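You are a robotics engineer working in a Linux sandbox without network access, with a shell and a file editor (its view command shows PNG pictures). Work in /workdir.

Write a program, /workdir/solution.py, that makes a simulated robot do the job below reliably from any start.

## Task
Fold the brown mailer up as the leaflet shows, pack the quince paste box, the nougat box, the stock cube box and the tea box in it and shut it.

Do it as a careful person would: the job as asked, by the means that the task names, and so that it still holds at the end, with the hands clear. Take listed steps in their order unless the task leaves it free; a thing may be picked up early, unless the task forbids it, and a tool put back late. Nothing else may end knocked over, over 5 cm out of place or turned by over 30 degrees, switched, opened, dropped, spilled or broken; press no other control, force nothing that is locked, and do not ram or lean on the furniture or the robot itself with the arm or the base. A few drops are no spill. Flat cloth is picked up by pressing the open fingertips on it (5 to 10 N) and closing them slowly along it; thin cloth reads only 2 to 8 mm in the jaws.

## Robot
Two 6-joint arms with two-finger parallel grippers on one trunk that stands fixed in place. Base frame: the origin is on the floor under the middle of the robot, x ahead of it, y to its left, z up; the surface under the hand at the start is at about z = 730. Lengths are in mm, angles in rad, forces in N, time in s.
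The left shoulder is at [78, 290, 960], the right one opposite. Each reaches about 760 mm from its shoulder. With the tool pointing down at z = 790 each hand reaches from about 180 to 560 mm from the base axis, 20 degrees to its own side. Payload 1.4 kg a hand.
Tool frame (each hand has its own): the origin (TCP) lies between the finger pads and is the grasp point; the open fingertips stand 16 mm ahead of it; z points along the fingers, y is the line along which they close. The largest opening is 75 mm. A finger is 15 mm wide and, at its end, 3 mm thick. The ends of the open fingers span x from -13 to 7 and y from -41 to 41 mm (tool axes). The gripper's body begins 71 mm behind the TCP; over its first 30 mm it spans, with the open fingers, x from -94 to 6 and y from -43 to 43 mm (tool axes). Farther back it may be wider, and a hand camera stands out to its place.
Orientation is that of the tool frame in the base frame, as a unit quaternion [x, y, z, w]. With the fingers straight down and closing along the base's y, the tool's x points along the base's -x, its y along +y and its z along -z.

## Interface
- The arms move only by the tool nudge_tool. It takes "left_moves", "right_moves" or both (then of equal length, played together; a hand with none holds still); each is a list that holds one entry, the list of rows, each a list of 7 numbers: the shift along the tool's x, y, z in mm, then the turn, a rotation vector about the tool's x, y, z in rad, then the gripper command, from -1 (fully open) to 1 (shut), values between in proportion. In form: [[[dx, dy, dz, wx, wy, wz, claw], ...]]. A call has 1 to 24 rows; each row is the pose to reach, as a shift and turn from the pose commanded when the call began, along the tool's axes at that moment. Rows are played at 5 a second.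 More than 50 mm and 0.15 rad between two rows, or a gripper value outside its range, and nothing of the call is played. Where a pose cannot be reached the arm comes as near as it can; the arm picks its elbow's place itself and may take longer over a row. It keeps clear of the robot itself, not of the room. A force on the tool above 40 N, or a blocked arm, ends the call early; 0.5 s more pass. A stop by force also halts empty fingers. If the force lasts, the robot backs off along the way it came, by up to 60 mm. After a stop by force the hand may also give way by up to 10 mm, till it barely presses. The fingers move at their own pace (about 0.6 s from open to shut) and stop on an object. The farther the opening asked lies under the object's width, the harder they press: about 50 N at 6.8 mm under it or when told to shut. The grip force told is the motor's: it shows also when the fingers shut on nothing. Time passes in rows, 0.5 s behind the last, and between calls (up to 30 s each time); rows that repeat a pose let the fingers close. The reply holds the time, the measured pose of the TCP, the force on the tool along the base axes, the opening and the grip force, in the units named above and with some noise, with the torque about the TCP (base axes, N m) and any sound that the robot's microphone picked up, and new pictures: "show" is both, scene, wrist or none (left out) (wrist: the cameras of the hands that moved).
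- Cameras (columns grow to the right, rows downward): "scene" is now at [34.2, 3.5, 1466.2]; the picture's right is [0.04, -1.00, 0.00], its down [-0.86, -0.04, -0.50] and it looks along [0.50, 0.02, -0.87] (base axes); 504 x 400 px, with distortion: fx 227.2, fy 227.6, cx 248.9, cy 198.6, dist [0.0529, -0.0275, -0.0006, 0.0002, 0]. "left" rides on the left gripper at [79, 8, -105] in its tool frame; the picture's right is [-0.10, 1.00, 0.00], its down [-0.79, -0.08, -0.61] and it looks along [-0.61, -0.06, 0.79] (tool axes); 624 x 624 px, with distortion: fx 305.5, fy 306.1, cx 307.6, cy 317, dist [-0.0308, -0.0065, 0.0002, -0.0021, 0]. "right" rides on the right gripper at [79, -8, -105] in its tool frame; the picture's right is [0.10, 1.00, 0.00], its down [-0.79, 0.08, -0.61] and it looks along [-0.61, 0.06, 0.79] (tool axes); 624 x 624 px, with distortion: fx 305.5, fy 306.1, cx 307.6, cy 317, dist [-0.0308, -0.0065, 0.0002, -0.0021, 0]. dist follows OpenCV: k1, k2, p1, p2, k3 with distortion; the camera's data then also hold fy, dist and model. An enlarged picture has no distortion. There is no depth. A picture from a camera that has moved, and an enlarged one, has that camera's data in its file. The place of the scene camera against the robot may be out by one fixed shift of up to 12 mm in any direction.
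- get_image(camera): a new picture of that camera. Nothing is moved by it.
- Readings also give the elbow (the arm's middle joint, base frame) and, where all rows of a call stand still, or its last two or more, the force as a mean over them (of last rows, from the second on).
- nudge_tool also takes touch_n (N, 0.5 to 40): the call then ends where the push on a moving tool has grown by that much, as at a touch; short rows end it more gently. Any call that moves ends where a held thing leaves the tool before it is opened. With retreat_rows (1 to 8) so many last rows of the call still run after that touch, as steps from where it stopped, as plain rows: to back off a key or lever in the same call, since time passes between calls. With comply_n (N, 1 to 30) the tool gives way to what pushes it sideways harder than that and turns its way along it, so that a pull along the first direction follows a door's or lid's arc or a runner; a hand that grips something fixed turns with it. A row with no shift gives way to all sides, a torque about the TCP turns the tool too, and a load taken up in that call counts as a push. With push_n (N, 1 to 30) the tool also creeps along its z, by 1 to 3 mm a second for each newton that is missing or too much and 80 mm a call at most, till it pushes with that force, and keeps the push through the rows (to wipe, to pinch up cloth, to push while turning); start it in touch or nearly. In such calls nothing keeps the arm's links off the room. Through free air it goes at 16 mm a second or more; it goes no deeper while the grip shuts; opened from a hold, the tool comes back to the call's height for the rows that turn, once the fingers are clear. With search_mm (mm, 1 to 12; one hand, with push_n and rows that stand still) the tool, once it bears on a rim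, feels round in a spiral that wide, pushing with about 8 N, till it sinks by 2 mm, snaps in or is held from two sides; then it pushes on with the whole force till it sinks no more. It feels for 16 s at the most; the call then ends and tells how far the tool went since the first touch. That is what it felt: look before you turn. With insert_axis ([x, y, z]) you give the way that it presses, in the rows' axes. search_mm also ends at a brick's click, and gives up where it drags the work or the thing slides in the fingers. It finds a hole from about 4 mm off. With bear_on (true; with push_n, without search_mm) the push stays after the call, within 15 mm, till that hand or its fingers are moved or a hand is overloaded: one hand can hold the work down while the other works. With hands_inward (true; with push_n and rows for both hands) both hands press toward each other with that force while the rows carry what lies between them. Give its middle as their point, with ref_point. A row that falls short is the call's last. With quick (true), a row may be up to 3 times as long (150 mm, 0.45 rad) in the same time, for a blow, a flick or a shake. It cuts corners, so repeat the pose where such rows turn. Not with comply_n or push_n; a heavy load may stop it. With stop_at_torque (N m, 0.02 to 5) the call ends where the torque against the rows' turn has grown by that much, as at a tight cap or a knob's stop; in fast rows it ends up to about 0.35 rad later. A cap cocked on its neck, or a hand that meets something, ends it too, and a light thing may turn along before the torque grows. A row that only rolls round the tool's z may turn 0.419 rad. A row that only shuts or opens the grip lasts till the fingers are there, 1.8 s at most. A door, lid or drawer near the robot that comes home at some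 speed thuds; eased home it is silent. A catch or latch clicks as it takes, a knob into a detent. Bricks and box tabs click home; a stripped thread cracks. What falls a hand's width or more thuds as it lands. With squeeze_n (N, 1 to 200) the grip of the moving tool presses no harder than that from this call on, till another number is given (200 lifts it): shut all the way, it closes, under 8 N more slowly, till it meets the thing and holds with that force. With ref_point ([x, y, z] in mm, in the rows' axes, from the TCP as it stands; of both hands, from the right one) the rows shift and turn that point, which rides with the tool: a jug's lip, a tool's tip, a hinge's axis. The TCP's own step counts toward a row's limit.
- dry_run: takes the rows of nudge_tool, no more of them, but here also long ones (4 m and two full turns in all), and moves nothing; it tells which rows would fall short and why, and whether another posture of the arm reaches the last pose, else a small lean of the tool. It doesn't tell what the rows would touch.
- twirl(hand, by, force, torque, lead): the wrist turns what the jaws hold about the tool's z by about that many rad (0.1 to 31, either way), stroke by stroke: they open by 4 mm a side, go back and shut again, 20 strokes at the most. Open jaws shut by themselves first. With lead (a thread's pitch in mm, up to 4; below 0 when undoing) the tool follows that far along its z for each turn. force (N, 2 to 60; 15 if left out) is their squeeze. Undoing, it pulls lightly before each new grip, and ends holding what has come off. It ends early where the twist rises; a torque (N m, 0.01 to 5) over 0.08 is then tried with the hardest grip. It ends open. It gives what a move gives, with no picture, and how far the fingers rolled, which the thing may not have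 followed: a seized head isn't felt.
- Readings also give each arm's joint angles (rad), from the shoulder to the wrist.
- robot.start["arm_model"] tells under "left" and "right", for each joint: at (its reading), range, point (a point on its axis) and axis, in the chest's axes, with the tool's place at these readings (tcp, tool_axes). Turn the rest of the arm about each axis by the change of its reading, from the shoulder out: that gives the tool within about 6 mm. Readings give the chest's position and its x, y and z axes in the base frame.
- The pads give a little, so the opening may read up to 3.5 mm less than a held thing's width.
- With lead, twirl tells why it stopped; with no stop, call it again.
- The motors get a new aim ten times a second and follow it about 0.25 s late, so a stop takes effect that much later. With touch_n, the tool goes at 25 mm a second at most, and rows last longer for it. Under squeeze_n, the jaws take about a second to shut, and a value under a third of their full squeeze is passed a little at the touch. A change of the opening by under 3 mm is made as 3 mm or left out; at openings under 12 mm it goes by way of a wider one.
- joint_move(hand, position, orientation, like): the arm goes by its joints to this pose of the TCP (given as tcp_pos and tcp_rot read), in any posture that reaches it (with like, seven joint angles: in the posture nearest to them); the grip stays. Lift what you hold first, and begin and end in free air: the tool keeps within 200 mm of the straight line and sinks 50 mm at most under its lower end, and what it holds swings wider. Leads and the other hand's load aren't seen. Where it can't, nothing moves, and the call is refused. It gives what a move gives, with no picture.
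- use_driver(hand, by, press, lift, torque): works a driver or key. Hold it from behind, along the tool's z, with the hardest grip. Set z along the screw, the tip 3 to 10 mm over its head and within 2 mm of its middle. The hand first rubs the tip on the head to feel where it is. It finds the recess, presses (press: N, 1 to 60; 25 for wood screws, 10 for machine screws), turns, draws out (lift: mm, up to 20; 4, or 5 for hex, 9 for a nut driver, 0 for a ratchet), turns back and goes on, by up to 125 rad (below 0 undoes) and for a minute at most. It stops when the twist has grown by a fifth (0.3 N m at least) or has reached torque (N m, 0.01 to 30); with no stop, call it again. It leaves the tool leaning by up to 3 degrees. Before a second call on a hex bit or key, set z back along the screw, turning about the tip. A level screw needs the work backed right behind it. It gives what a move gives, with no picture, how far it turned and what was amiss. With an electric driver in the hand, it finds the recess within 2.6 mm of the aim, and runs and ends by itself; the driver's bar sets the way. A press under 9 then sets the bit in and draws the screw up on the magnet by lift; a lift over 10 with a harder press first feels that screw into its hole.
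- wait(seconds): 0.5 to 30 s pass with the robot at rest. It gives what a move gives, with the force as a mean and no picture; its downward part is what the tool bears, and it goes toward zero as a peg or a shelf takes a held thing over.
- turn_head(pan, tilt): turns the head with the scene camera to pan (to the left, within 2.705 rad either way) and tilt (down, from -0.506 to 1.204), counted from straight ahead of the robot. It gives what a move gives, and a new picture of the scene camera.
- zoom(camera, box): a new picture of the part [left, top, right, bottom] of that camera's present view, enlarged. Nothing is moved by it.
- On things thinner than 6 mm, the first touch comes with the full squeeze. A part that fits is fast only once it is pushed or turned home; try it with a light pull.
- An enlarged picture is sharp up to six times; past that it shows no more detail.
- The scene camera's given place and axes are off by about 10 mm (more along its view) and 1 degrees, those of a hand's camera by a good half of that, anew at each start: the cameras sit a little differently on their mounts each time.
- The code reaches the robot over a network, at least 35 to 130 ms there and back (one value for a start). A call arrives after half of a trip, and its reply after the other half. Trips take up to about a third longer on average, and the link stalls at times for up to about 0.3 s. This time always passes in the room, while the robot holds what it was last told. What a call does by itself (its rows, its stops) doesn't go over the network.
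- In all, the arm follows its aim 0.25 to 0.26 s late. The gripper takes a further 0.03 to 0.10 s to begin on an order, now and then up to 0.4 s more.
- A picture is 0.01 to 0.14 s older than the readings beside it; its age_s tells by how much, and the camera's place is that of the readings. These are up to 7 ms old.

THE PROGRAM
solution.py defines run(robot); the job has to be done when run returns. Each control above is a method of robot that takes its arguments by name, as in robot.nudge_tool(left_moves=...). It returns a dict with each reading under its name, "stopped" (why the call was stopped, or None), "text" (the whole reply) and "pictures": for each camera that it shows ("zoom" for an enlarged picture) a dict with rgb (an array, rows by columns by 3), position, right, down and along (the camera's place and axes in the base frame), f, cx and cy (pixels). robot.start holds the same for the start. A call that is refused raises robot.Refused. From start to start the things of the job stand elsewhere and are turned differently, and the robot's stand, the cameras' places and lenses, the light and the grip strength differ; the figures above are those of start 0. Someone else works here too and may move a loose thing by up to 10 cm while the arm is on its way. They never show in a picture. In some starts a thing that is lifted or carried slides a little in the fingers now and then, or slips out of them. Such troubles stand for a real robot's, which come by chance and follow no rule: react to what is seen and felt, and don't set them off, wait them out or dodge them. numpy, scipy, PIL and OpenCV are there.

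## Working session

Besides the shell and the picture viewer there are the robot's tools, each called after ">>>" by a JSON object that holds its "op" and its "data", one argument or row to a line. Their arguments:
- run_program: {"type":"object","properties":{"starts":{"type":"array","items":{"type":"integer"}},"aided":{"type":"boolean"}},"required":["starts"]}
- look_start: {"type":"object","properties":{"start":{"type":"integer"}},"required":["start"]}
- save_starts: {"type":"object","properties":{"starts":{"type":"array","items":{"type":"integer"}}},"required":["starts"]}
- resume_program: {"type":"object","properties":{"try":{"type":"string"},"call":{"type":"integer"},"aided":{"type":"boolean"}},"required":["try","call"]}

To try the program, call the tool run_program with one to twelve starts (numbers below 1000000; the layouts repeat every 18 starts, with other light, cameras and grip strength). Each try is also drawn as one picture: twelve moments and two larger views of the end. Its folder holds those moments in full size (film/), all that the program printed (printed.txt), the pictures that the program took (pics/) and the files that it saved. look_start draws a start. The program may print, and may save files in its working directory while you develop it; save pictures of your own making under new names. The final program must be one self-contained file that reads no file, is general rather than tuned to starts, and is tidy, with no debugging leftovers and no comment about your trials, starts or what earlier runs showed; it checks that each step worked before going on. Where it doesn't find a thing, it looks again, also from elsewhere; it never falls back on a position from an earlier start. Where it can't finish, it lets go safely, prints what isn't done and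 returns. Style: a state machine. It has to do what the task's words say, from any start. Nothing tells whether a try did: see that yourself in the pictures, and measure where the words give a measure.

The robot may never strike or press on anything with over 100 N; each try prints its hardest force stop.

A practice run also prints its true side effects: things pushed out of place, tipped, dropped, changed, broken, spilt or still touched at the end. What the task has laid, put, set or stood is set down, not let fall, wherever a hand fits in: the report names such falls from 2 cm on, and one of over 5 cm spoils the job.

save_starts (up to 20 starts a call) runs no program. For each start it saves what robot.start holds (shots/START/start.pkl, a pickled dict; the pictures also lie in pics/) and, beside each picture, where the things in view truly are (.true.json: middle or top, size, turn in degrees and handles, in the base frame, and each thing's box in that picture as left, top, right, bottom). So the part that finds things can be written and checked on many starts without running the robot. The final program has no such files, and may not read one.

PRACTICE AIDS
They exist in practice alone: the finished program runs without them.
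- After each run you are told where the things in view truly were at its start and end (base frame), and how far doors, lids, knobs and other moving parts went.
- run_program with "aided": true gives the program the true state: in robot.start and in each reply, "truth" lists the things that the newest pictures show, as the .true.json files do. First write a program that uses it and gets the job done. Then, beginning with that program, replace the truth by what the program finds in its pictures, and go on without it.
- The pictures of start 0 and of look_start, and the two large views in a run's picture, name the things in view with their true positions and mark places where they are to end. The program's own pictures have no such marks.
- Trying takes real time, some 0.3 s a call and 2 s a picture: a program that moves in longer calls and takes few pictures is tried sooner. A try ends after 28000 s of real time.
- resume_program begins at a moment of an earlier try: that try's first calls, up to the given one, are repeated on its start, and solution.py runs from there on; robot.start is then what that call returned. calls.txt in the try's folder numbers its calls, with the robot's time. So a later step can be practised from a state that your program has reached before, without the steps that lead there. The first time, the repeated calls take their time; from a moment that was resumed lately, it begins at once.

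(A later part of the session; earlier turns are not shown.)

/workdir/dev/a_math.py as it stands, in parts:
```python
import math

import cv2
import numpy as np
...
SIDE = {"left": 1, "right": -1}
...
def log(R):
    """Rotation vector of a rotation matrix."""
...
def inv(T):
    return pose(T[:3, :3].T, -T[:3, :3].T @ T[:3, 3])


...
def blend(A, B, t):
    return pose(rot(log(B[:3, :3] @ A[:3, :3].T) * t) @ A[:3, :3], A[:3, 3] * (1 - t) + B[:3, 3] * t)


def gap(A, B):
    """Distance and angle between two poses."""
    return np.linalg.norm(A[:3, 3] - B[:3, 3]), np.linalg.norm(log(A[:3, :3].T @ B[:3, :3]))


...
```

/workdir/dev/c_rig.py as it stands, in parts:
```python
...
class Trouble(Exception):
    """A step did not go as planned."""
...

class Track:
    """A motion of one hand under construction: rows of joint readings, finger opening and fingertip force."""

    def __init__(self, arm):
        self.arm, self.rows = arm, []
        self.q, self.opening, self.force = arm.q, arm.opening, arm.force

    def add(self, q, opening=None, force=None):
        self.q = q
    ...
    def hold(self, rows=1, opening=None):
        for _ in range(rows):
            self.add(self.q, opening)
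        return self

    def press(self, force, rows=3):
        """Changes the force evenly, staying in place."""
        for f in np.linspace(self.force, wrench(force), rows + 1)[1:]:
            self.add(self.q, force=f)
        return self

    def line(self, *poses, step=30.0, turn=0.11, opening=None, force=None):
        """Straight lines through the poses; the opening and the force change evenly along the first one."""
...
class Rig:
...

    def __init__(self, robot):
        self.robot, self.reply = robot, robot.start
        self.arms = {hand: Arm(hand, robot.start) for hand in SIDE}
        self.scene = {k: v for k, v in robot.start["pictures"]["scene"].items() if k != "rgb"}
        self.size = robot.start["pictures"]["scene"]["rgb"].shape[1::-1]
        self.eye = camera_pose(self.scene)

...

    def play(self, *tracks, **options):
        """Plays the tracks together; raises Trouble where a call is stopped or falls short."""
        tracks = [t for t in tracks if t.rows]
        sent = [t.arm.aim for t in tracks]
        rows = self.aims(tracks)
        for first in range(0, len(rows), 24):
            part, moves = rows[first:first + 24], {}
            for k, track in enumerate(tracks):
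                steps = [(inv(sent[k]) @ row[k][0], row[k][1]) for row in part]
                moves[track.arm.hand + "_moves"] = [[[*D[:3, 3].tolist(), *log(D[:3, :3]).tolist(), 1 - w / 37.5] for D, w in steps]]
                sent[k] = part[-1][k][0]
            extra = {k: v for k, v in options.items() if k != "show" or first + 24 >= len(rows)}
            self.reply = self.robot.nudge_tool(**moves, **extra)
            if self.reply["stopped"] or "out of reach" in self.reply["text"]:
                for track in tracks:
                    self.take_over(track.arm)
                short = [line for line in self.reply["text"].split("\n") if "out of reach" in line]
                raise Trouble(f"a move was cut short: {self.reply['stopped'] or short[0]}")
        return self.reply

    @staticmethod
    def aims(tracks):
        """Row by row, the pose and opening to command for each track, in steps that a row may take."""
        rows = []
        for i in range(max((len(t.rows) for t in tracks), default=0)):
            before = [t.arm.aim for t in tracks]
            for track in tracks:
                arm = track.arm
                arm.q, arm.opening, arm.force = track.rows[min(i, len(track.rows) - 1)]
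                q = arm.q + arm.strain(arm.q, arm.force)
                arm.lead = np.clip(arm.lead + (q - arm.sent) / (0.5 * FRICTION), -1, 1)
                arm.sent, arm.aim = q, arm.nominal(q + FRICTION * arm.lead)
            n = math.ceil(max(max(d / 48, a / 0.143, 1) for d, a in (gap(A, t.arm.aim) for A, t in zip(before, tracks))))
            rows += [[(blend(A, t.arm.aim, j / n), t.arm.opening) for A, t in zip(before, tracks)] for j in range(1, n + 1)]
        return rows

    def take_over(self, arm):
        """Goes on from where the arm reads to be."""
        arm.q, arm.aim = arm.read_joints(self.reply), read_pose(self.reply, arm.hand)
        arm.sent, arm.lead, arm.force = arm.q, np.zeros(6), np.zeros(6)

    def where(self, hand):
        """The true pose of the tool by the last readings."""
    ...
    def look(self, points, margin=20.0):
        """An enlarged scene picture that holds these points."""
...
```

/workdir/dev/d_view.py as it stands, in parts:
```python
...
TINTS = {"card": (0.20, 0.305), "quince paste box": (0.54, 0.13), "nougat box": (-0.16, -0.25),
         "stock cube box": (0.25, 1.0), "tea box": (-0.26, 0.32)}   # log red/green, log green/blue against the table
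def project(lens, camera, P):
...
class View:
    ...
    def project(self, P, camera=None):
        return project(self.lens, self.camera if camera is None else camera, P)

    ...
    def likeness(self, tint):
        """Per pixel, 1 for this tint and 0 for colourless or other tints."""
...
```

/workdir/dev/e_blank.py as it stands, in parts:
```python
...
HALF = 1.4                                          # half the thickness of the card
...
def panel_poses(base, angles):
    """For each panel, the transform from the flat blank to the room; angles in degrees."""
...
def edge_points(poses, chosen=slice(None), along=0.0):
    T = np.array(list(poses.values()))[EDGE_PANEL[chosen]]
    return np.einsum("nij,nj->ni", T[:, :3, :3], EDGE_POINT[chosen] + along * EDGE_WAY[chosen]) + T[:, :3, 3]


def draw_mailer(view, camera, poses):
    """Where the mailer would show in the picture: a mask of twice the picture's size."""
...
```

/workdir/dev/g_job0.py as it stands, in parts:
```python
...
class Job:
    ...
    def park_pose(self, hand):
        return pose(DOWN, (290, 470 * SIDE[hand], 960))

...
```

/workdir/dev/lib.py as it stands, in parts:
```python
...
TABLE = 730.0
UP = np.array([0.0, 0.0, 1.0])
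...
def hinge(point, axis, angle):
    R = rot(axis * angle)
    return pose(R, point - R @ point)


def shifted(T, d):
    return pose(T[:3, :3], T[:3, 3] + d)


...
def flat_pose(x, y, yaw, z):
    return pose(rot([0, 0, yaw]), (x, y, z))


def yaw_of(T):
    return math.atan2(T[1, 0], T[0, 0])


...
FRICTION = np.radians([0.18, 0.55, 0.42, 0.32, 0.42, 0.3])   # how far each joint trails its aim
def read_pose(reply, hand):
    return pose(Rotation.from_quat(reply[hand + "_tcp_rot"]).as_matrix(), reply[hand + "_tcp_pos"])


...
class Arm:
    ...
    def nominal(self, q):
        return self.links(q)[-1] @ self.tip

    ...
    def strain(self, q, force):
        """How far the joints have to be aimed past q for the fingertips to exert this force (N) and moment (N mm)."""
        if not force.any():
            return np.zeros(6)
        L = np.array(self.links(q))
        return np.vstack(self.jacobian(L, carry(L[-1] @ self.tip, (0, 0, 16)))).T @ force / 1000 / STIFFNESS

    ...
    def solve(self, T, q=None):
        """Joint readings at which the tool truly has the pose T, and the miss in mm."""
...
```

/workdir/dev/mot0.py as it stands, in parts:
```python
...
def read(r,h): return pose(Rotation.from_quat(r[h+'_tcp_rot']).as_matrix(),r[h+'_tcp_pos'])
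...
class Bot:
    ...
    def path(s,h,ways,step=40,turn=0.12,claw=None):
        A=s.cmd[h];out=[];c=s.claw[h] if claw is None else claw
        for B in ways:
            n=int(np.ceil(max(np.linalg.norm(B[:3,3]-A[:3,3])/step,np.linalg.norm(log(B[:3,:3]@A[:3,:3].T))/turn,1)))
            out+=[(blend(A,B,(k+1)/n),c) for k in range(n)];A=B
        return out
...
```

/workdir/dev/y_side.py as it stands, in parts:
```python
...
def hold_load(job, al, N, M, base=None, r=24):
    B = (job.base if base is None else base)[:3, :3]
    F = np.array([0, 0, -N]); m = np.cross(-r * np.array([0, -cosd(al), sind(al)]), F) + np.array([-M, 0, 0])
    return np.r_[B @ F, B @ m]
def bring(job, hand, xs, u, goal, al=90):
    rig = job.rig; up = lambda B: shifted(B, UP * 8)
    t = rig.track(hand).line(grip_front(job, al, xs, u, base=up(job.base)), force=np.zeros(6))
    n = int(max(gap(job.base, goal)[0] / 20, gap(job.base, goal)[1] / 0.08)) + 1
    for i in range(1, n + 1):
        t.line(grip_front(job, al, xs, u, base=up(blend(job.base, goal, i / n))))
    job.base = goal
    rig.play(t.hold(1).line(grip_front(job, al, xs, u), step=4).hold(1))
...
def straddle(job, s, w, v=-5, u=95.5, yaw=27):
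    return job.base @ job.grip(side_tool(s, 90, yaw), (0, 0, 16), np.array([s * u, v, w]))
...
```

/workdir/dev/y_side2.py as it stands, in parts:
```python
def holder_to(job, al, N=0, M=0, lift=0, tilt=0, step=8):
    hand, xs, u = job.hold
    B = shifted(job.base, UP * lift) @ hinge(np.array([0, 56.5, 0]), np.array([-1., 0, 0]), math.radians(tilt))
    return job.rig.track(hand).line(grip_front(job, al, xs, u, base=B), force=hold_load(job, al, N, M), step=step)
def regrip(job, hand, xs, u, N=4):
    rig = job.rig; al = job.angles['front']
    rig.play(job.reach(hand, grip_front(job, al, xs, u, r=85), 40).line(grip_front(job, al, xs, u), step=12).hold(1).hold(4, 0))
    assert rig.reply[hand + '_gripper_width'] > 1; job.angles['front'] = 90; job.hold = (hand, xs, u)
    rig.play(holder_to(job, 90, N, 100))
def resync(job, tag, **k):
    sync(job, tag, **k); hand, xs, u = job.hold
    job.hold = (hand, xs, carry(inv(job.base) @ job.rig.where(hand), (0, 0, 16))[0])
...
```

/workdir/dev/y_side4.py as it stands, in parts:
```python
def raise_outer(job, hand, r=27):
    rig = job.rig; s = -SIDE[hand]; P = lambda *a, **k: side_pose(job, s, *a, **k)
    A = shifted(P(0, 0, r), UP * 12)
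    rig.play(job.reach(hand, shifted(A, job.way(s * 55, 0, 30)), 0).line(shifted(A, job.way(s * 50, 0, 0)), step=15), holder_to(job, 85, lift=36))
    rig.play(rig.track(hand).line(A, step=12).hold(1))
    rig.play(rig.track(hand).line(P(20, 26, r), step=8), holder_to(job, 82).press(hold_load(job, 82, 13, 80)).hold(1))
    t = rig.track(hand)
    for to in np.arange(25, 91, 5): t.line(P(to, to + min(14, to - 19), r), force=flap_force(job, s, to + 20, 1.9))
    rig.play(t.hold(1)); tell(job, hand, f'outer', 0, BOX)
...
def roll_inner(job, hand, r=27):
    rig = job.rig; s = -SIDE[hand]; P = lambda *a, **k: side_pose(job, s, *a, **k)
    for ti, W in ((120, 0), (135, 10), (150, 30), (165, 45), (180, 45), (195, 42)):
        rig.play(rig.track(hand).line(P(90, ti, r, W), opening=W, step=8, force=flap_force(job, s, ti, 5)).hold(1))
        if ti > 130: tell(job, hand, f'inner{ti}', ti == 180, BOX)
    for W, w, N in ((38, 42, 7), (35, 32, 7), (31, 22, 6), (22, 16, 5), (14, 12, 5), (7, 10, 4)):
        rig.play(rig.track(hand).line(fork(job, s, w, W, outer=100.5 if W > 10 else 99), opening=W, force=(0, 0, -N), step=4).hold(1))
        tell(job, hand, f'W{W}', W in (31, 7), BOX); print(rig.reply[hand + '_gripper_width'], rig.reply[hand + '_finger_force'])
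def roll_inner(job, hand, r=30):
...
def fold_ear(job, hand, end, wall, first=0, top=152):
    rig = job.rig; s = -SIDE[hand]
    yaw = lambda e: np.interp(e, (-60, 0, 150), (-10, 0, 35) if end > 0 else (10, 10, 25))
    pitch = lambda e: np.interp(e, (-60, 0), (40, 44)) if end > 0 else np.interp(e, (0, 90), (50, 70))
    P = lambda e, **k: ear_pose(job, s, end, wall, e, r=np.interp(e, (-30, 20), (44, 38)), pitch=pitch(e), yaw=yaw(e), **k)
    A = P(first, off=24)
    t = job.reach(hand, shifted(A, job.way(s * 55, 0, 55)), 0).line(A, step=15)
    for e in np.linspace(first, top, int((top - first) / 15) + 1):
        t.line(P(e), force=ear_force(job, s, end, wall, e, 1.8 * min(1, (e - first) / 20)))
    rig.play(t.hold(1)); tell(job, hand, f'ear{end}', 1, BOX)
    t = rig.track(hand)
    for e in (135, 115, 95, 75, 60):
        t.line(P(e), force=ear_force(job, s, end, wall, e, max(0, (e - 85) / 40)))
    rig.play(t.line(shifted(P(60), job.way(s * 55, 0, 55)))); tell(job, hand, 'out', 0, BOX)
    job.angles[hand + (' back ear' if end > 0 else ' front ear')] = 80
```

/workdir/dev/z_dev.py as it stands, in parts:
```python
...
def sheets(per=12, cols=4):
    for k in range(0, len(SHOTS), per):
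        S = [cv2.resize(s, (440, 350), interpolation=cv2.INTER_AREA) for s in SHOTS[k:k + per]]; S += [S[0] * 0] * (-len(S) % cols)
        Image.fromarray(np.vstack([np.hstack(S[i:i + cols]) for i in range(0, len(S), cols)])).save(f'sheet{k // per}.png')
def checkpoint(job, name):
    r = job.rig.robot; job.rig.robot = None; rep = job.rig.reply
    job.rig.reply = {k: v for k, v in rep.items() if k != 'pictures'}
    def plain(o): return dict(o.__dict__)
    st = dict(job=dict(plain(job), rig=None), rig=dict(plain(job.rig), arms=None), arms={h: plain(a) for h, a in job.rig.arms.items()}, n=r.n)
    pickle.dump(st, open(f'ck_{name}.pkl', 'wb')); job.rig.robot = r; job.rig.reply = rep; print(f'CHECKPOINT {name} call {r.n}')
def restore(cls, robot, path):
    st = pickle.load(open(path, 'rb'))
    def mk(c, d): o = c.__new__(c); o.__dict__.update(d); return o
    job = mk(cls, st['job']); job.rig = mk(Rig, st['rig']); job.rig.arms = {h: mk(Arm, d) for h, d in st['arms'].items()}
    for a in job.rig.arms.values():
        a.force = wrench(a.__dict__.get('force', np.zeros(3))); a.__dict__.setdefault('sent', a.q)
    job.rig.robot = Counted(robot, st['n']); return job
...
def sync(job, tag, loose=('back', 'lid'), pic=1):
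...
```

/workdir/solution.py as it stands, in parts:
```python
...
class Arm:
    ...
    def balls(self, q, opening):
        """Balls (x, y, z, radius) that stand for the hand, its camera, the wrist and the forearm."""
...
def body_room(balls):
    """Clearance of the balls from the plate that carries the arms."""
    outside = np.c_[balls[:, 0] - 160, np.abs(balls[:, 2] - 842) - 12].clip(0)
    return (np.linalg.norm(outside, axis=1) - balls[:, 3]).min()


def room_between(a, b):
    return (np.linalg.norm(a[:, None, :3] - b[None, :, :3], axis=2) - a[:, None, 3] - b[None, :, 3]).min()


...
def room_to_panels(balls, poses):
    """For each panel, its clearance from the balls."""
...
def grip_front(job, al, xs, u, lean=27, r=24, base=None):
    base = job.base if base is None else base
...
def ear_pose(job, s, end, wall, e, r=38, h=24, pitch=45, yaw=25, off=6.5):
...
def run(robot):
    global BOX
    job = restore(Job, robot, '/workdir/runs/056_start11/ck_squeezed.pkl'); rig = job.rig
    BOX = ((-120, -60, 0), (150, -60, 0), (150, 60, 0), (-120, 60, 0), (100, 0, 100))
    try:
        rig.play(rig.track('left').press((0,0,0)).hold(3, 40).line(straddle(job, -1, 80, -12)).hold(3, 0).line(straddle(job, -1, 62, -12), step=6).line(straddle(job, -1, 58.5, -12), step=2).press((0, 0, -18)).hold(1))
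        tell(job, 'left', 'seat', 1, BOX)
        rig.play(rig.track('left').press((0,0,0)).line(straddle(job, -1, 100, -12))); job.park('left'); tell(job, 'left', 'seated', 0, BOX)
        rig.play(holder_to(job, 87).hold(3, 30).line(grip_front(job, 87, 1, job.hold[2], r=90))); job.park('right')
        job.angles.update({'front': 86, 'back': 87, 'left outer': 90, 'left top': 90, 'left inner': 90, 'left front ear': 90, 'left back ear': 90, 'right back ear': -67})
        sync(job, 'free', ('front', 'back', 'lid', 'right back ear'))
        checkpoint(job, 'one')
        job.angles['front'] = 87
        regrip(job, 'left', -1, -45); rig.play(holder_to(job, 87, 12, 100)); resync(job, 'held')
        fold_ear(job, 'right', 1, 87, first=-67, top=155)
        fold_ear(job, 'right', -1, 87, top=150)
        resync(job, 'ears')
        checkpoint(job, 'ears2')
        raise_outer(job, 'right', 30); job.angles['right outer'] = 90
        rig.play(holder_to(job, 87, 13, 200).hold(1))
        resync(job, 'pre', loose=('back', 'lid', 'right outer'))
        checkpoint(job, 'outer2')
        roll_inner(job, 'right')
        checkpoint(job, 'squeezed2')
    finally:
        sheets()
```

```bash
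cd /workdir/dev; cat >> e_blank.py <<'EOF'


def spot_mailer(view, base, angles):
    """The rough pose of the partly folded mailer within about 130 mm and 40 degrees of this one."""
    card = cv2.resize(view.likeness(TINTS["card"]), None, fx=0.25, fy=0.25, interpolation=cv2.INTER_AREA)
    for turns, reach in ((np.arange(-40, 41, 8), 130), (np.arange(-8, 9, 2), 30)):
        middle = edge_points(panel_poses(base, angles)).mean(0)
        scale = (view.project(middle + np.eye(3)[:2]) - view.project(middle)).T / 4      # pixels per mm along x and y
        border, best = int(reach * np.abs(scale).max()) + 1, (-np.inf,)
        padded = cv2.copyMakeBorder(card, *[border] * 4, cv2.BORDER_CONSTANT, value=0)
        for turn in turns:
            turned = hinge(middle, UP, math.radians(turn)) @ base
            mask = draw_mailer(view, view.camera, panel_poses(turned, angles)).astype("f4")
            mask = cv2.resize(mask, card.shape[::-1], interpolation=cv2.INTER_AREA)
            pattern = 2 * mask - cv2.dilate(mask, np.ones((9, 9), "u1"))
            _, score, _, at = cv2.minMaxLoc(cv2.matchTemplate(padded, pattern, cv2.TM_CCORR))
            best = max(best, (score / (mask.sum() + 1), turn, at, turned), key=lambda found: found[0])
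        base = shifted(best[3], np.r_[np.linalg.solve(scale, np.subtract(best[2], border)), 0])
    return base
EOF
cat >> y_side4.py <<'EOF'
def refind(job, tag, **k):
    v = job.rig.look(edge_points(panel_poses(job.base, job.angles)), 100); t0 = time.time()
    job.base = spot_mailer(v, job.base, job.angles); print('spot', job.base[:2, 3], math.degrees(yaw_of(job.base)), time.time() - t0); sync(job, tag, **k)
def away(job, hand):
    job.rig.play(job.reach(hand, job.park_pose(hand), 75))
EOF
cat > x31.py <<'EOF'
def run(robot):
    global BOX
    job = restore(Job, robot, '/workdir/runs/057_start11/ck_one.pkl'); rig = job.rig
    BOX = ((-120, -60, 0), (150, -60, 0), (150, 60, 0), (-120, 60, 0), (100, 0, 100))
    try:
        refind(job, 'free', loose=('front', 'back', 'lid', 'right back ear'))
        job.angles['front'] = 87
        regrip(job, 'left', -1, -45)
        bring(job, 'left', -1, -45, flat_pose(425, 0, -np.pi / 2, TABLE + HALF), 87)
        rig.play(holder_to(job, 87, 12, 100)); resync(job, 'held')
        fold_ear(job, 'right', 1, 87, first=-67, top=155)
        fold_ear(job, 'right', -1, 87, top=150)
        resync(job, 'ears')
        checkpoint(job, 'ears2')
        raise_outer(job, 'right', 30); job.angles['right outer'] = 90
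        rig.play(holder_to(job, 87, 13, 200).hold(1))
        resync(job, 'pre', loose=('back', 'lid', 'right outer'))
        checkpoint(job, 'outer2')
        roll_inner(job, 'right')
        checkpoint(job, 'squeezed2')
    finally:
        sheets()
EOF
sh build.sh g_job0.py z_dev.py y_roll.py y_side.py y_prop.py y_side2.py y_side3.py y_side4.py x31.py
```

```text
(no output)
```

>>> {"op": "resume_program", "data": {
  "try": "057_start11",
  "call": 172,
  "aided": true
}}

```text
start 11: the program crashed; ended at 347 s after 8 calls; force stops 0; side effects: ob box front is still touched; picture: runs/058_start11/film.png
truly, at the start (base frame, mm): brown mailer middle [392.0, 9.0, 731.0], turned -80.0 degrees; quince paste box middle [584.0, 423.0, 739.0], turned 153.0 degrees; brown mailer inside top [396.0, 10.0, 733.0], turned -80.0 degrees; nougat box middle [426.0, -305.0, 739.0], turned -129.0 degrees; stock cube box middle [591.0, 259.0, 739.0], turned -99.0 degrees; tea box middle [580.0, -180.0, 739.0], turned -139.0 degrees; brown mailer left inner wall middle [360.0, 197.0, 731.0], turned to 0.0 degrees (shut 90.0, open 0.0); brown mailer left wall top middle [365.0, 166.0, 731.0], turned to 0.0 degrees (shut 90.0, open 0.0); brown mailer left outer wall middle [370.0, 135.0, 731.0], turned to -0.0 degrees (shut 90.0, open 0.0); brown mailer left front ear middle [289.0, 113.0, 731.0], turned to -0.0 degrees (shut 90.0, open 0.0); brown mailer left back ear middle [454.0, 142.0, 731.0], turned to 0.0 degrees (shut 90.0, open 0.0); brown mailer right front ear middle [330.0, -123.0, 731.0], turned to -0.0 degrees (shut 90.0, open 0.0); brown mailer front wall middle [309.0, -5.0, 731.0], turned to 0.0 degrees (shut 90.0, open 0.0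); brown mailer right outer wall middle [414.0, -116.0, 731.0], turned to -0.0 degrees (shut 90.0, open 0.0); brown mailer left lid wing middle [541.0, 145.0, 731.0], turned to 0.0 degrees (shut 90.0, open 0.0); brown mailer right wall top middle [419.0, -147.0, 731.0], turned to 0.0 degrees (shut 90.0, open 0.0)
truly, at the end (base frame, mm): brown mailer middle [419.0, 3.0, 734.0], turned -89.0 degrees; brown mailer inside top [423.0, 3.0, 735.0], turned -89.0 degrees; nougat box middle [328.0, -437.0, 739.0], turned 180.0 degrees; stock cube box middle [323.0, 429.0, 739.0], turned 180.0 degrees; tea box middle [472.0, -438.0, 739.0], turned -180.0 degrees; brown mailer left front ear middle [385.0, 98.0, 760.0], turned to 89.5 degrees (shut 90.0, open 0.0); brown mailer front wall middle [362.0, 3.0, 760.0], turned to 89.9 degrees (shut 90.0, open 0.0); brown mailer left inner wall middle [417.0, 95.0, 764.0], turned to 98.1 degrees (shut 90.0, open 0.0); brown mailer left outer wall middle [417.0, 102.0, 762.0], turned to 89.6 degrees (shut 90.0, open 0.0); brown mailer left wall top middle [416.0, 99.0, 791.0], turned to 81.1 degrees (shut 90.0, open 0.0); brown mailer left back ear middle [449.0, 99.0, 763.0], turned to 89.5 degrees (shut 90.0, open 0.0); brown mailer back wall middle [476.0, 4.0, 765.0], turned to 88.2 degrees (shut 90.0, open 0.0); brown mailer lid middle [474.0, 4.0, 848.0], turned to 0.4 degrees (shut 90.0, open 0.0); brown mailer left lid wing middle [473.0, 112.0, 849.0], turned to -1.3 degrees (shut 90.0, open 0.0); brown mailer right front ear middle [363.0, -117.0, 759.0], turned to 0.0 degrees (shut 90.0, open 0.0); brown mailer right outer wall middle [421.0, -124.0, 734.0], turned to 0.5 degrees (shut 90.0, open 0.0)
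truly, parts that move: brown mailer left inner wall turns from 90 (shut) to 0 (open) degrees: 0 at the start, 0 to 99.1 on the way, 98.1 at the end; brown mailer left wall top turns from 90 (shut) to 0 (open) degrees: 0 at the start, 0 to 81.2 on the way, 81.1 at the end; brown mailer left outer wall turns from 90 (shut) to 0 (open) degrees: -0 at the start, -0 to 89.6 on the way, 89.6 at the end; brown mailer left front ear turns from 90 (shut) to 0 (open) degrees: -0 at the start, -0 to 89.5 on the way, 89.5 at the end; brown mailer left back ear turns from 90 (shut) to 0 (open) degrees: 0 at the start, 0 to 89.5 on the way, 89.5 at the end; brown mailer right front ear turns from 90 (shut) to 0 (open) degrees: -0 at the start, -0 to -0 on the way, 0 at the end; brown mailer front wall turns from 90 (shut) to 0 (open) degrees: 0 at the start, 0 to 90.1 on the way, 89.9 at the end; brown mailer right outer wall turns from 90 (shut) to 0 (open) degrees: -0 at the start, -0 to 0.5 on the way, 0.5 at the end
spot [467.7  20.8] -94.44231382250241 0.07552647590637207
free fit [466.4  18.8] -94.3 moved [ 2.  -1.1] {'front': 119, 'back': 87, 'lid': 3, 'Rbe': -68} share 0.89 [174]  [463.0, 19.0, 731.0] -94.0 0 Lfe=90 Linner=98 Louter=90 Ltop=81 Lwing=-1
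held fit [423.4   3.7] -89.5 moved [-3.7 -1.6] {'back': 89, 'lid': 2} share 0.85 [180]  [419.0, 3.0, 734.0] -89.0 2 back=88 front=90 Lbe=90 Lfe=90 Linner=98 Louter=90 Ltop=81 Lwing=-1 Rbe=-67
Traceback (most recent call last):
  File "solution.py", line 1219, in run
    fold_ear(job, 'right', 1, 87, first=-67, top=155)
    ~~~~~~~~^^^^^^^^^^^^^^^^^^^^^^^^^^^^^^^^^^^^^^^^^
  File "solution.py", line 1195, in fold_ear
    t = job.reach(hand, shifted(A, job.way(s * 55, 0, 55)), 0).line(A, step=15)
        ~~~~~~~~~^^^^^^^^^^^^^^^^^^^^^^^^^^^^^^^^^^^^^^^^^^^^^
  File "solution.py", line 846, in reach
    raise Trouble(f"the {hand} hand cannot reach {goal[:3, 3].round()}")
<run_path>.Trouble: the right hand cannot reach [ 535. -151.  817.]
```

View /workdir/runs/058_start11/sheet0.png

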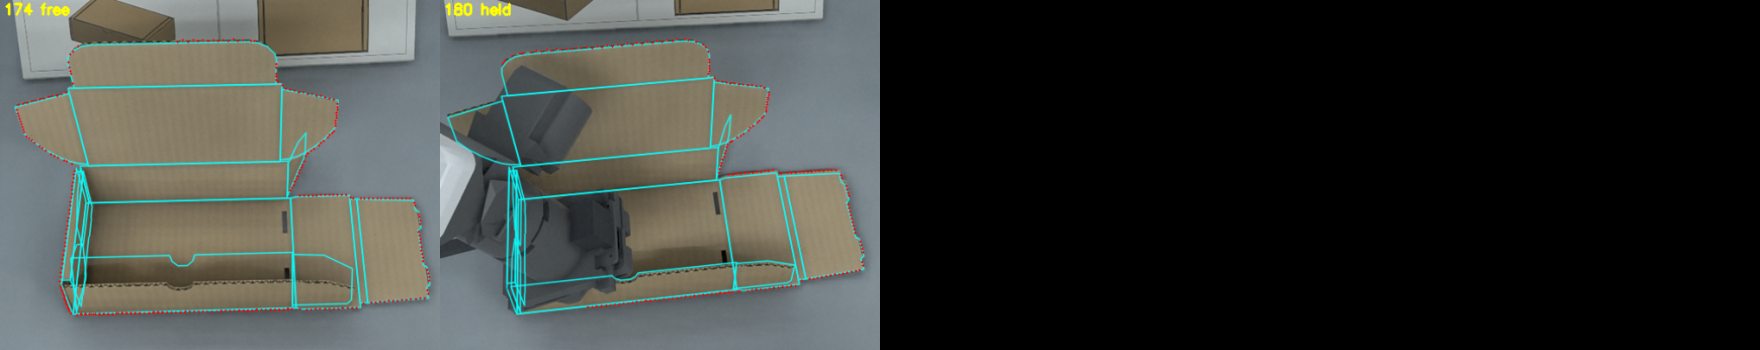

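```bash
cd /workdir/dev; cat mklib.sh; cat r7.py; cat > r8.py <<'EOF'
import sys; sys.path.insert(0,'/workdir')
from solution import *
class R: start={}; Refused=Exception
job = restore(Job, R, '/workdir/runs/057_start11/ck_one.pkl'); rig = job.rig
L, Rr = rig.arms['left'], rig.arms['right']
for x, y, psi in ((425,0,0),(425,0,-10),(425,0,-20),(425,20,-25),(425,0,-30),(440,40,-30),(425,-30,-15),(425,-60,-10)):
    job.base = flat_pose(x, y, math.radians(psi-90), TABLE+HALF)
    q, m = L.solve(grip_front(job, 90, -1, -45)); hb = L.balls(q, 0)
    out = []
    for e in (-80, -40, 0, 60, 150):
        best = None
        for pitch in (44,):
            for yaw in ((-10, 0, 10) if e < 0 else (np.interp(e,(0,150),(0,35)),)):
                T = ear_pose(job, 1, 1, 88, e, r=42, pitch=pitch, yaw=yaw, off=6.5 if e > -80 else 20)
                q2, m2 = Rr.solve(T); b = Rr.balls(q2, 0)
                ang = dict(job.angles); ang['right back ear'] = e
                rp = room_to_panels(b, panel_poses(job.base, ang))
                out.append(f'{e}/{yaw:.0f}:{m2:.0f},{min(rp["right wing"], rp["lid"]):.0f},{room_between(b,hb):.0f}')
    print(x, y, psi, 'holder', round(m), np.degrees(q[5]).round(), round(body_room(hb)), ' '.join(out))
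EOF
python3 r8.py
```

```text
cd /workdir/dev; cat a_math.py b_arm.py c_rig.py d_view.py e_blank.py e_room.py f_cal.py f_boxes.py > lib.py
from lib import *
for f in ('g_job0.py','z_dev.py','y_side.py'): exec(open(f).read())
class Rb: start={}; Refused=Exception
job=restore(Job,Rb,'/workdir/runs/037_start11/ck_up.pkl'); rig=job.rig
job.base=flat_pose(400,110,math.radians(-130),TABLE+HALF); job.angles={'front':90,'back':66}
L=rig.arms['left']; L.q=L.solve(grip_front(job,90,1,0))[0]
s=1
wall = lambda e: np.interp(-e, (0, 60), (66, 78))
P = lambda e, off=-6.5: ear_pose(job, s, 1, wall(e), e, pitch=32, yaw=np.interp(-e, (60, 110), (0, -12)), off=off, h=30)
A=P(0,-22)
t = job.reach('right', shifted(A, job.way(s * 55, 0, 35)), 0).line(A, step=15)
for e in np.linspace(0,-120,9): t.line(P(e))
for i,(q,o,f) in enumerate(t.rows):
    b=t.arm.balls(q,0); out=np.c_[b[:,0]-160,np.abs(b[:,2]-842)-12].clip(0); k=np.argmin(np.linalg.norm(out,axis=1)-b[:,3])
    print(i+1,np.degrees(q),t.arm.tool(q)[:3,3],round(body_room(b)),k,b[k],round(room_between(b,L.balls(L.q,3))))
425 0 0 holder 0 -50.0 161 -80/-10:17,30,164 -80/0:0,23,159 -80/10:0,17,145 -40/-10:0,41,189 -40/0:0,30,186 -40/10:0,19,177 0/0:0,27,182 60/14:0,14,146 150/35:0,-13,75
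425 0 -10 holder 0 -64.0 167 -80/-10:0,29,173 -80/0:0,23,160 -80/10:0,16,145 -40/-10:0,41,189 -40/0:0,30,186 -40/10:0,19,177 0/0:0,27,182 60/14:0,14,146 150/35:0,-13,75
425 0 -20 holder 0 -77.0 173 -80/-10:0,29,173 -80/0:0,23,160 -80/10:0,16,145 -40/-10:0,41,189 -40/0:0,30,186 -40/10:0,19,177 0/0:0,26,183 60/14:0,14,146 150/35:0,-13,75
425 20 -25 holder 0 -86.0 177 -80/-10:0,29,173 -80/0:0,22,160 -80/10:0,16,145 -40/-10:0,41,189 -40/0:0,29,186 -40/10:0,18,177 0/0:0,26,182 60/14:0,14,146 150/35:0,-12,75
425 0 -30 holder 0 -90.0 182 -80/-10:0,29,173 -80/0:0,22,160 -80/10:0,16,145 -40/-10:0,41,190 -40/0:0,29,186 -40/10:0,18,178 0/0:0,26,183 60/14:0,14,146 150/35:0,-12,75
440 40 -30 holder 0 -97.0 197 -80/-10:0,28,173 -80/0:0,22,160 -80/10:0,16,145 -40/-10:0,41,189 -40/0:0,29,186 -40/10:0,18,177 0/0:0,26,182 60/14:0,13,145 150/35:0,-12,75
425 -30 -15 holder 0 -66.0 170 -80/-10:0,29,173 -80/0:0,23,160 -80/10:0,16,145 -40/-10:0,41,190 -40/0:0,30,186 -40/10:0,19,178 0/0:0,27,183 60/14:0,14,146 150/35:0,-13,75
425 -60 -10 holder 0 -56.0 167 -80/-10:0,29,173 -80/0:0,23,160 -80/10:0,16,145 -40/-10:0,41,190 -40/0:0,30,186 -40/10:0,19,178 0/0:0,27,183 60/14:0,15,146 150/35:0,-13,76
```

```bash
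cd /workdir/dev; sed -i 's/(-60, 0, 150), (-10, 0, 35)/(-60, 0, 150), (2, 2, 35)/' y_side4.py
sed -i "s/bring(job, 'left', -1, -45, flat_pose(425, 0, -np.pi \/ 2, TABLE + HALF), 87)/bring(job, 'left', -1, -45, flat_pose(425, 0, math.radians(-98), TABLE + HALF), 90)/; s/holder_to(job, 87, 12, 100)/holder_to(job, 89, 12, 150)/; s/holder_to(job, 87, 13, 200)/holder_to(job, 88, 13, 150)/; s/loose=('front', 'back', 'lid', 'right back ear')/loose=('back', 'lid', 'right back ear')/" x31.py
python3 - <<'EOF'
s=open('y_side4.py').read()
s=s.replace("def raise_outer(job, hand, r=27):","def raise_outer(job, hand, r=27, al=82):").replace("holder_to(job, 85, lift=36)","holder_to(job, al + 3, lift=36 if al < 85 else 22)").replace("holder_to(job, 82).press(hold_load(job, 82, 13, 80))","holder_to(job, al).press(hold_load(job, al, 13, 80))")
open('y_side4.py','w').write(s)
s=open('x31.py').read().replace("raise_outer(job, 'right', 30)","raise_outer(job, 'right', 30, 87)"); open('x31.py','w').write(s)
EOF
sh build.sh g_job0.py z_dev.py y_roll.py y_side.py y_prop.py y_side2.py y_side3.py y_side4.py x31.py
```

```text
(no output)
```

>>> {"op": "resume_program", "data": {
  "try": "057_start11",
  "call": 172,
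  "aided": true
}}

```text
start 11: the program ran to its end; ended at 391 s after 41 calls; force stops 0; side effects: ob box front is still touched; ob box right dust is still touched; picture: runs/059_start11/film.png
truly, at the start (base frame, mm): brown mailer middle [392.0, 9.0, 731.0], turned -80.0 degrees; quince paste box middle [584.0, 423.0, 739.0], turned 153.0 degrees; brown mailer inside top [396.0, 10.0, 733.0], turned -80.0 degrees; nougat box middle [426.0, -305.0, 739.0], turned -129.0 degrees; stock cube box middle [591.0, 259.0, 739.0], turned -99.0 degrees; tea box middle [580.0, -180.0, 739.0], turned -139.0 degrees; brown mailer left inner wall middle [360.0, 197.0, 731.0], turned to 0.0 degrees (shut 90.0, open 0.0); brown mailer left wall top middle [365.0, 166.0, 731.0], turned to 0.0 degrees (shut 90.0, open 0.0); brown mailer left outer wall middle [370.0, 135.0, 731.0], turned to -0.0 degrees (shut 90.0, open 0.0); brown mailer left front ear middle [289.0, 113.0, 731.0], turned to -0.0 degrees (shut 90.0, open 0.0); brown mailer left back ear middle [454.0, 142.0, 731.0], turned to 0.0 degrees (shut 90.0, open 0.0); brown mailer right front ear middle [330.0, -123.0, 731.0], turned to -0.0 degrees (shut 90.0, open 0.0); brown mailer front wall middle [309.0, -5.0, 731.0], turned to 0.0 degrees (shut 90.0, open 0.0); brown mailer right outer wall middle [414.0, -116.0, 731.0], turned to -0.0 degrees (shut 90.0, open 0.0); brown mailer left lid wing middle [541.0, 145.0, 731.0], turned to 0.0 degrees (shut 90.0, open 0.0); brown mailer right wall top middle [419.0, -147.0, 731.0], turned to 0.0 degrees (shut 90.0, open 0.0)
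truly, at the end (base frame, mm): brown mailer middle [422.0, 23.0, 731.0], turned -94.0 degrees; quince paste box middle [462.0, 429.0, 739.0], turned -180.0 degrees; brown mailer inside top [426.0, 23.0, 733.0], turned -94.0 degrees; stock cube box middle [323.0, 429.0, 739.0], turned 180.0 degrees; brown mailer left front ear middle [397.0, 120.0, 759.0], turned to 89.5 degrees (shut 90.0, open 0.0); brown mailer front wall middle [365.0, 27.0, 760.0], turned to 88.4 degrees (shut 90.0, open 0.0); brown mailer right lid wing middle [463.0, -81.0, 845.0], turned to 47.0 degrees (shut 90.0, open 0.0); brown mailer left inner wall middle [429.0, 114.0, 762.0], turned to 98.1 degrees (shut 90.0, open 0.0); brown mailer left outer wall middle [429.0, 121.0, 760.0], turned to 89.6 degrees (shut 90.0, open 0.0); brown mailer left wall top middle [429.0, 118.0, 789.0], turned to 81.1 degrees (shut 90.0, open 0.0); brown mailer back wall middle [480.0, 19.0, 760.0], turned to 87.9 degrees (shut 90.0, open 0.0); brown mailer lid middle [485.0, 19.0, 843.0], turned to -2.3 degrees (shut 90.0, open 0.0); brown mailer right back ear middle [495.0, -87.0, 758.0], turned to -66.5 degrees (shut 90.0, open 0.0); brown mailer left back ear middle [461.0, 116.0, 760.0], turned to 89.5 degrees (shut 90.0, open 0.0); brown mailer right front ear middle [366.0, -91.0, 759.0], turned to 22.3 degrees (shut 90.0, open 0.0); brown mailer right outer wall middle [414.0, -104.0, 732.0], turned to 0.1 degrees (shut 90.0, open 0.0)
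truly, parts that move: brown mailer left inner wall turns from 90 (shut) to 0 (open) degrees: 0 at the start, 0 to 98.2 on the way, 98.1 at the end; brown mailer left wall top turns from 90 (shut) to 0 (open) degrees: 0 at the start, 0 to 81.1 on the way, 81.1 at the end; brown mailer left outer wall turns from 90 (shut) to 0 (open) degrees: -0 at the start, -0 to 89.6 on the way, 89.6 at the end; brown mailer left front ear turns from 90 (shut) to 0 (open) degrees: -0 at the start, -0 to 89.5 on the way, 89.5 at the end; brown mailer left back ear turns from 90 (shut) to 0 (open) degrees: 0 at the start, 0 to 89.5 on the way, 89.5 at the end; brown mailer right front ear turns from 90 (shut) to 0 (open) degrees: -0 at the start, -0 to 22.3 on the way, 22.3 at the end; brown mailer front wall turns from 90 (shut) to 0 (open) degrees: 0 at the start, 0 to 90.9 on the way, 88.4 at the end; brown mailer right outer wall turns from 90 (shut) to 0 (open) degrees: -0 at the start, -2 to 0.3 on the way, 0.1 at the end
29.0, 23.0, 731.0] -91.0 0 back=86 front=90 Lbe=90 Lfe=90 Linner=98 Louter=90 Ltop=81 Rbe=-67 Rwing=73
out tip [141.  58. 116.] lag [-31.  28.  33.] F [-1. -0. -2.] [185]  [423.0, 20.0, 732.0] -94.0 0 back=91 front=91 Lbe=90 Lfe=90 Linner=98 Louter=90 Ltop=81 Rbe=-67 Rwing=36
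ear-1 tip [32. -8. 59.] lag [-31.  23.  33.] F [ 1.  1. -1.] [187]  [423.0, 20.0, 732.0] -94.0 0 back=88 front=91 Lbe=90 Lfe=90 Linner=98 Louter=90 Ltop=81 Rfe=22 Rwing=112
out tip [142.   3. 109.] lag [-30.  29.  27.] F [-2.  4. -2.] [189]  [423.0, 20.0, 732.0] -94.0 0 front=91 Lbe=90 Lfe=90 Linner=98 Louter=90 Ltop=81 Rfe=22 Rwing=57
ears fit [427.3  20.5] -94.3 moved [-17.7   1.8] {'back': 87, 'lid': 0} share 0.72 [190]  [423.0, 20.0, 732.0] -94.0 0 front=91 Lbe=90 Lfe=90 Linner=98 Louter=90 Ltop=81 Rfe=22 Rwing=57
CHECKPOINT ears2 call 190
outer tip [ 68.   9. 131.] lag [-25.  19.  36.] F [ 2. -1. -1.] [195]  [422.0, 23.0, 733.0] -94.0 1 back=88 front=89 Lbe=90 Lfe=90 Linner=98 Louter=90 Ltop=81 Rwing=114
pre fit [426.5  23.9] -94.4 moved [-3.2 -1. ] {'back': 87, 'lid': 1, 'Router': 90} share 0.46 [197]  [422.0, 23.0, 732.0] -94.0 0 back=88 front=89 Lbe=90 Lfe=90 Linner=98 Louter=90 Ltop=81 Rwing=112
CHECKPOINT outer2 call 197
inner180 tip [65.  5. 92.] lag [-20.  15.  25.] F [ 0. -0.  0.] [199]  [422.0, 23.0, 732.0] -94.0 0 back=88 front=88 Lbe=90 Lfe=90 Linner=98 Louter=90 Ltop=81 lid=-1 Rfe=22 Rwing=62
W36 tip [56. 13. 68.] lag [-25.  23.  32.] F [ 2. -1.  2.] [203]  [422.0, 23.0, 732.0] -94.0 0 back=88 front=88 Lbe=90 Lfe=90 Linner=98 Louter=90 Ltop=81 lid=-2 Rfe=22 Rwing=50
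W31 tip [53. 17. 64.] lag [-30.  27.  37.] F [ 0. -2.  3.] [205]  [422.0, 23.0, 731.0] -94.0 0 back=88 front=88 Lfe=90 Linner=98 Louter=90 Ltop=81 lid=-3 Rbe=-66 Rfe=22 Rwing=47
W22 tip [53. 23. 63.] lag [-35.  33.  42.] F [-0. -0.  2.] [207]  [422.0, 23.0, 731.0] -94.0 0 back=88 front=88 Lbe=90 Lfe=90 Linner=98 Louter=90 Ltop=81 lid=-3 Rbe=-66 Rwing=47
W14 tip [53. 24. 62.] lag [-39.  34.  44.] F [-1. -1.  2.] [209]  [422.0, 23.0, 731.0] -94.0 0 back=88 front=88 Lbe=90 Lfe=90 Linner=98 Louter=90 Ltop=81 lid=-2 Rbe=-66 Rwing=48
W10 tip [52. 25. 60.] lag [-41.  35.  44.] F [-1. -0.  4.] [211]  [422.0, 23.0, 731.0] -94.0 0 back=88 front=88 Lbe=90 Lfe=90 Linner=98 Louter=90 Ltop=81 lid=-2 Rbe=-66 Rwing=48
W7 tip [52. 25. 60.] lag [-42.  35.  44.] F [-3.  0.  2.] [213]  [422.0, 23.0, 731.0] -94.0 0 back=88 front=88 Lbe=90 Lfe=90 Linner=98 Louter=90 Ltop=81 lid=-2 Rbe=-66 Rwing=47
CHECKPOINT squeezed2 call 213
```

View /workdir/runs/059_start11/sheet0.png

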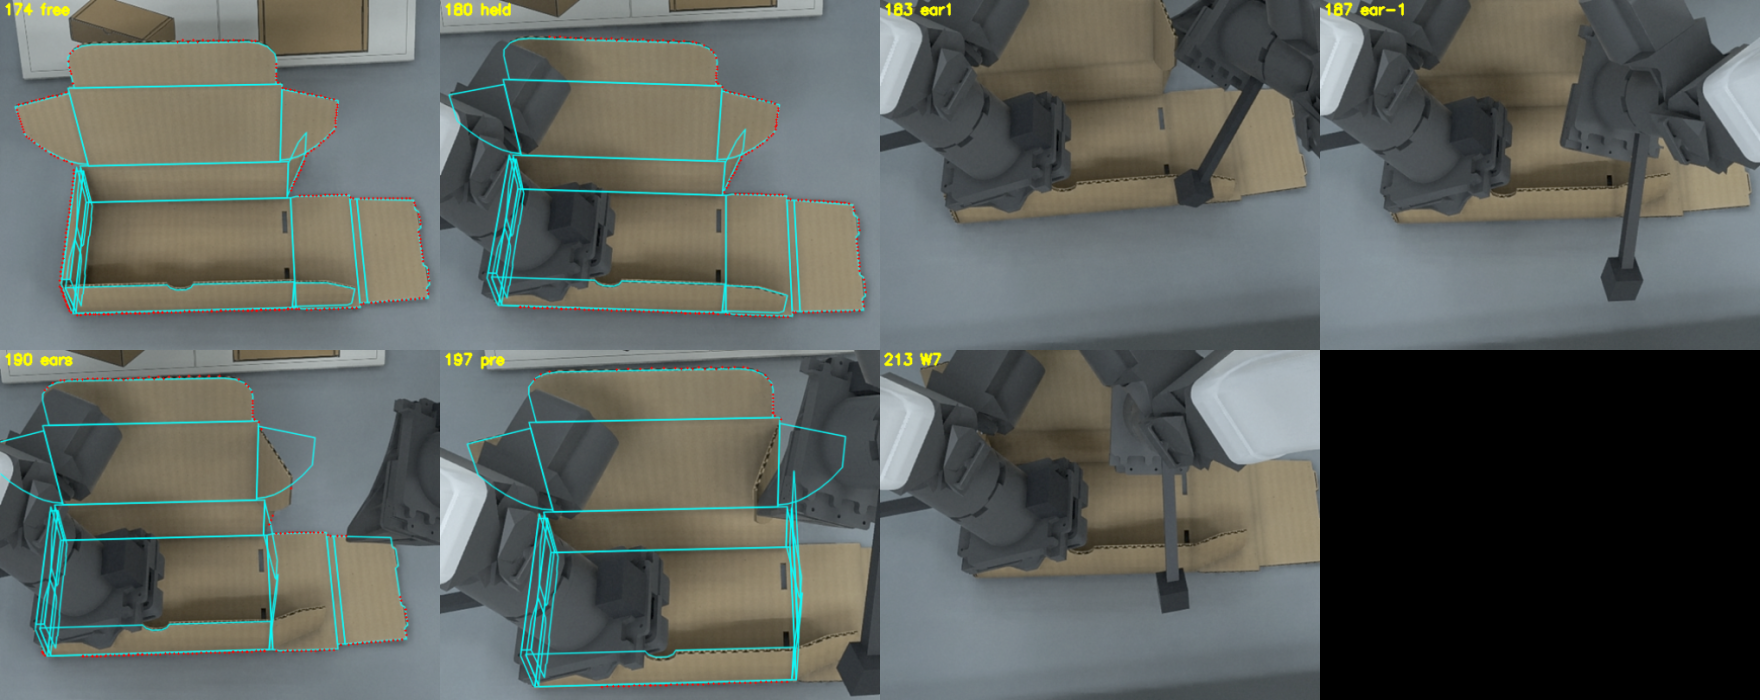

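```bash
cd /workdir/dev; python3 - <<'EOF'
s=open('c_rig.py').read()
a=s.index("    def play(self"); b=s.index("    @staticmethod")
s=s[:a]+'''    def play(self, *tracks, show=None):
        """Plays the tracks together; raises Trouble where a call is stopped by force or falls short."""
        tracks = [t for t in tracks if t.rows]
        sent = {hand: arm.aim for hand, arm in self.arms.items()}
        rows = self.aims(tracks)
        while rows:
            part = self.in_steps(sent, rows)
            moves = {hand + "_moves": [[row_of(sent[hand], *row[hand]) for row, _ in part]] for hand in rows[0]}
            rows = rows[part[-1][1]:]
            self.reply = self.robot.nudge_tool(**moves, **({"show": show} if show and not rows else {}))
            sent.update({hand: aim for hand, (aim, _) in part[-1][0].items()})
            stopped, text = self.reply["stopped"], self.reply["text"]
            self.clicks += sum(line.count("click") for line in text.split("\\n") if line.startswith("heard"))
            if stopped and "held thing" in stopped and self.slips < 40:
                self.slips += 1
                done = int(re.search(r"row (\\d+)", stopped).group(1))
                still = {hand: (arm.aim, arm.opening) for hand, arm in self.arms.items()}
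                rows = [{**still, **row} for row in [row for row, _ in part[min(done, len(part) - 1):]] + rows]
                sent = {hand: read_pose(self.reply, hand) for hand in SIDE}
            elif stopped or "out of reach" in text:
                for hand in SIDE if stopped else moves:
                    self.take_over(self.arms[hand.split("_")[0]])
                raise Trouble("a move was cut short: " + (stopped or "a pose was out of reach"))
        return self.reply

    @staticmethod
    def in_steps(sent, rows):
        """The first rows cut into steps that a row may take, each with the number of rows done by it."""
        part, before = [], sent
        for done, row in enumerate(rows):
            n = math.ceil(max(max(d / 48, a / 0.143, 1) for d, a in (gap(before[hand], row[hand][0]) for hand in row)))
            part += [({hand: (blend(before[hand], aim, j / n), w) for hand, (aim, w) in row.items()}, done + (j == n))
                     for j in range(1, n + 1)]
            before = {hand: aim for hand, (aim, _) in row.items()}
        return part[:24]

'''+'''    @staticmethod
    def aims(tracks):
        """Row by row, the pose and opening to command for each hand."""
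        rows = []
        for i in range(max((len(t.rows) for t in tracks), default=0)):
            for track in tracks:
                arm = track.arm
                arm.q, arm.opening, arm.force = track.rows[min(i, len(track.rows) - 1)]
                q = arm.q + arm.strain(arm.q, arm.force)
                arm.lead = np.clip(arm.lead + (q - arm.sent) / (0.5 * FRICTION), -1, 1)
                arm.sent, arm.aim = q, arm.nominal(q + FRICTION * arm.lead)
            rows.append({t.arm.hand: (t.arm.aim, t.arm.opening) for t in tracks})
        return rows

'''+s[s.index("    def take_over"):]
s=s.replace("class Track:",'''def row_of(start, aim, opening):
    step = inv(start) @ aim
    return [*step[:3, 3].tolist(), *log(step[:3, :3]).tolist(), 1 - opening / 37.5]


class Track:''').replace("    def __init__(self, robot):\n        self.robot, self.reply","    clicks = slips = 0\n\n    def __init__(self, robot):\n        self.robot, self.reply")
open('c_rig.py','w').write(s)
s=open('a_math.py').read().replace("import math\n","import math\nimport re\n"); open('a_math.py','w').write(s)
s=open('x31.py').read()
s=s.replace("057_start11/ck_one.pkl","056_start11/ck_squeezed.pkl").replace("        refind(job, 'free'","""        rig.arms['right'].aim = read_pose(rig.reply, 'right')
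        rig.play(holder_to(job, 88, 10, 150))
        rig.play(rig.track('left').press((0,0,0)).hold(3, 40).line(straddle(job, -1, 100, -12)))
        job.angles.update({'front': 86, 'back': 87, 'left outer': 90, 'left top': 90, 'left inner': 90, 'left front ear': 90, 'left back ear': 90, 'right back ear': -67})
        away(job, 'left')
        rig.play(holder_to(job, 87).hold(3, 30).line(grip_front(job, 87, 1, job.hold[2], r=90))); away(job, 'right')
        checkpoint(job, 'one')
        refind(job, 'free'""")
open('x31.py','w').write(s)
EOF
sh build.sh g_job0.py z_dev.py y_roll.py y_side.py y_prop.py y_side2.py y_side3.py y_side4.py x31.py
```

```text
(no output)
```

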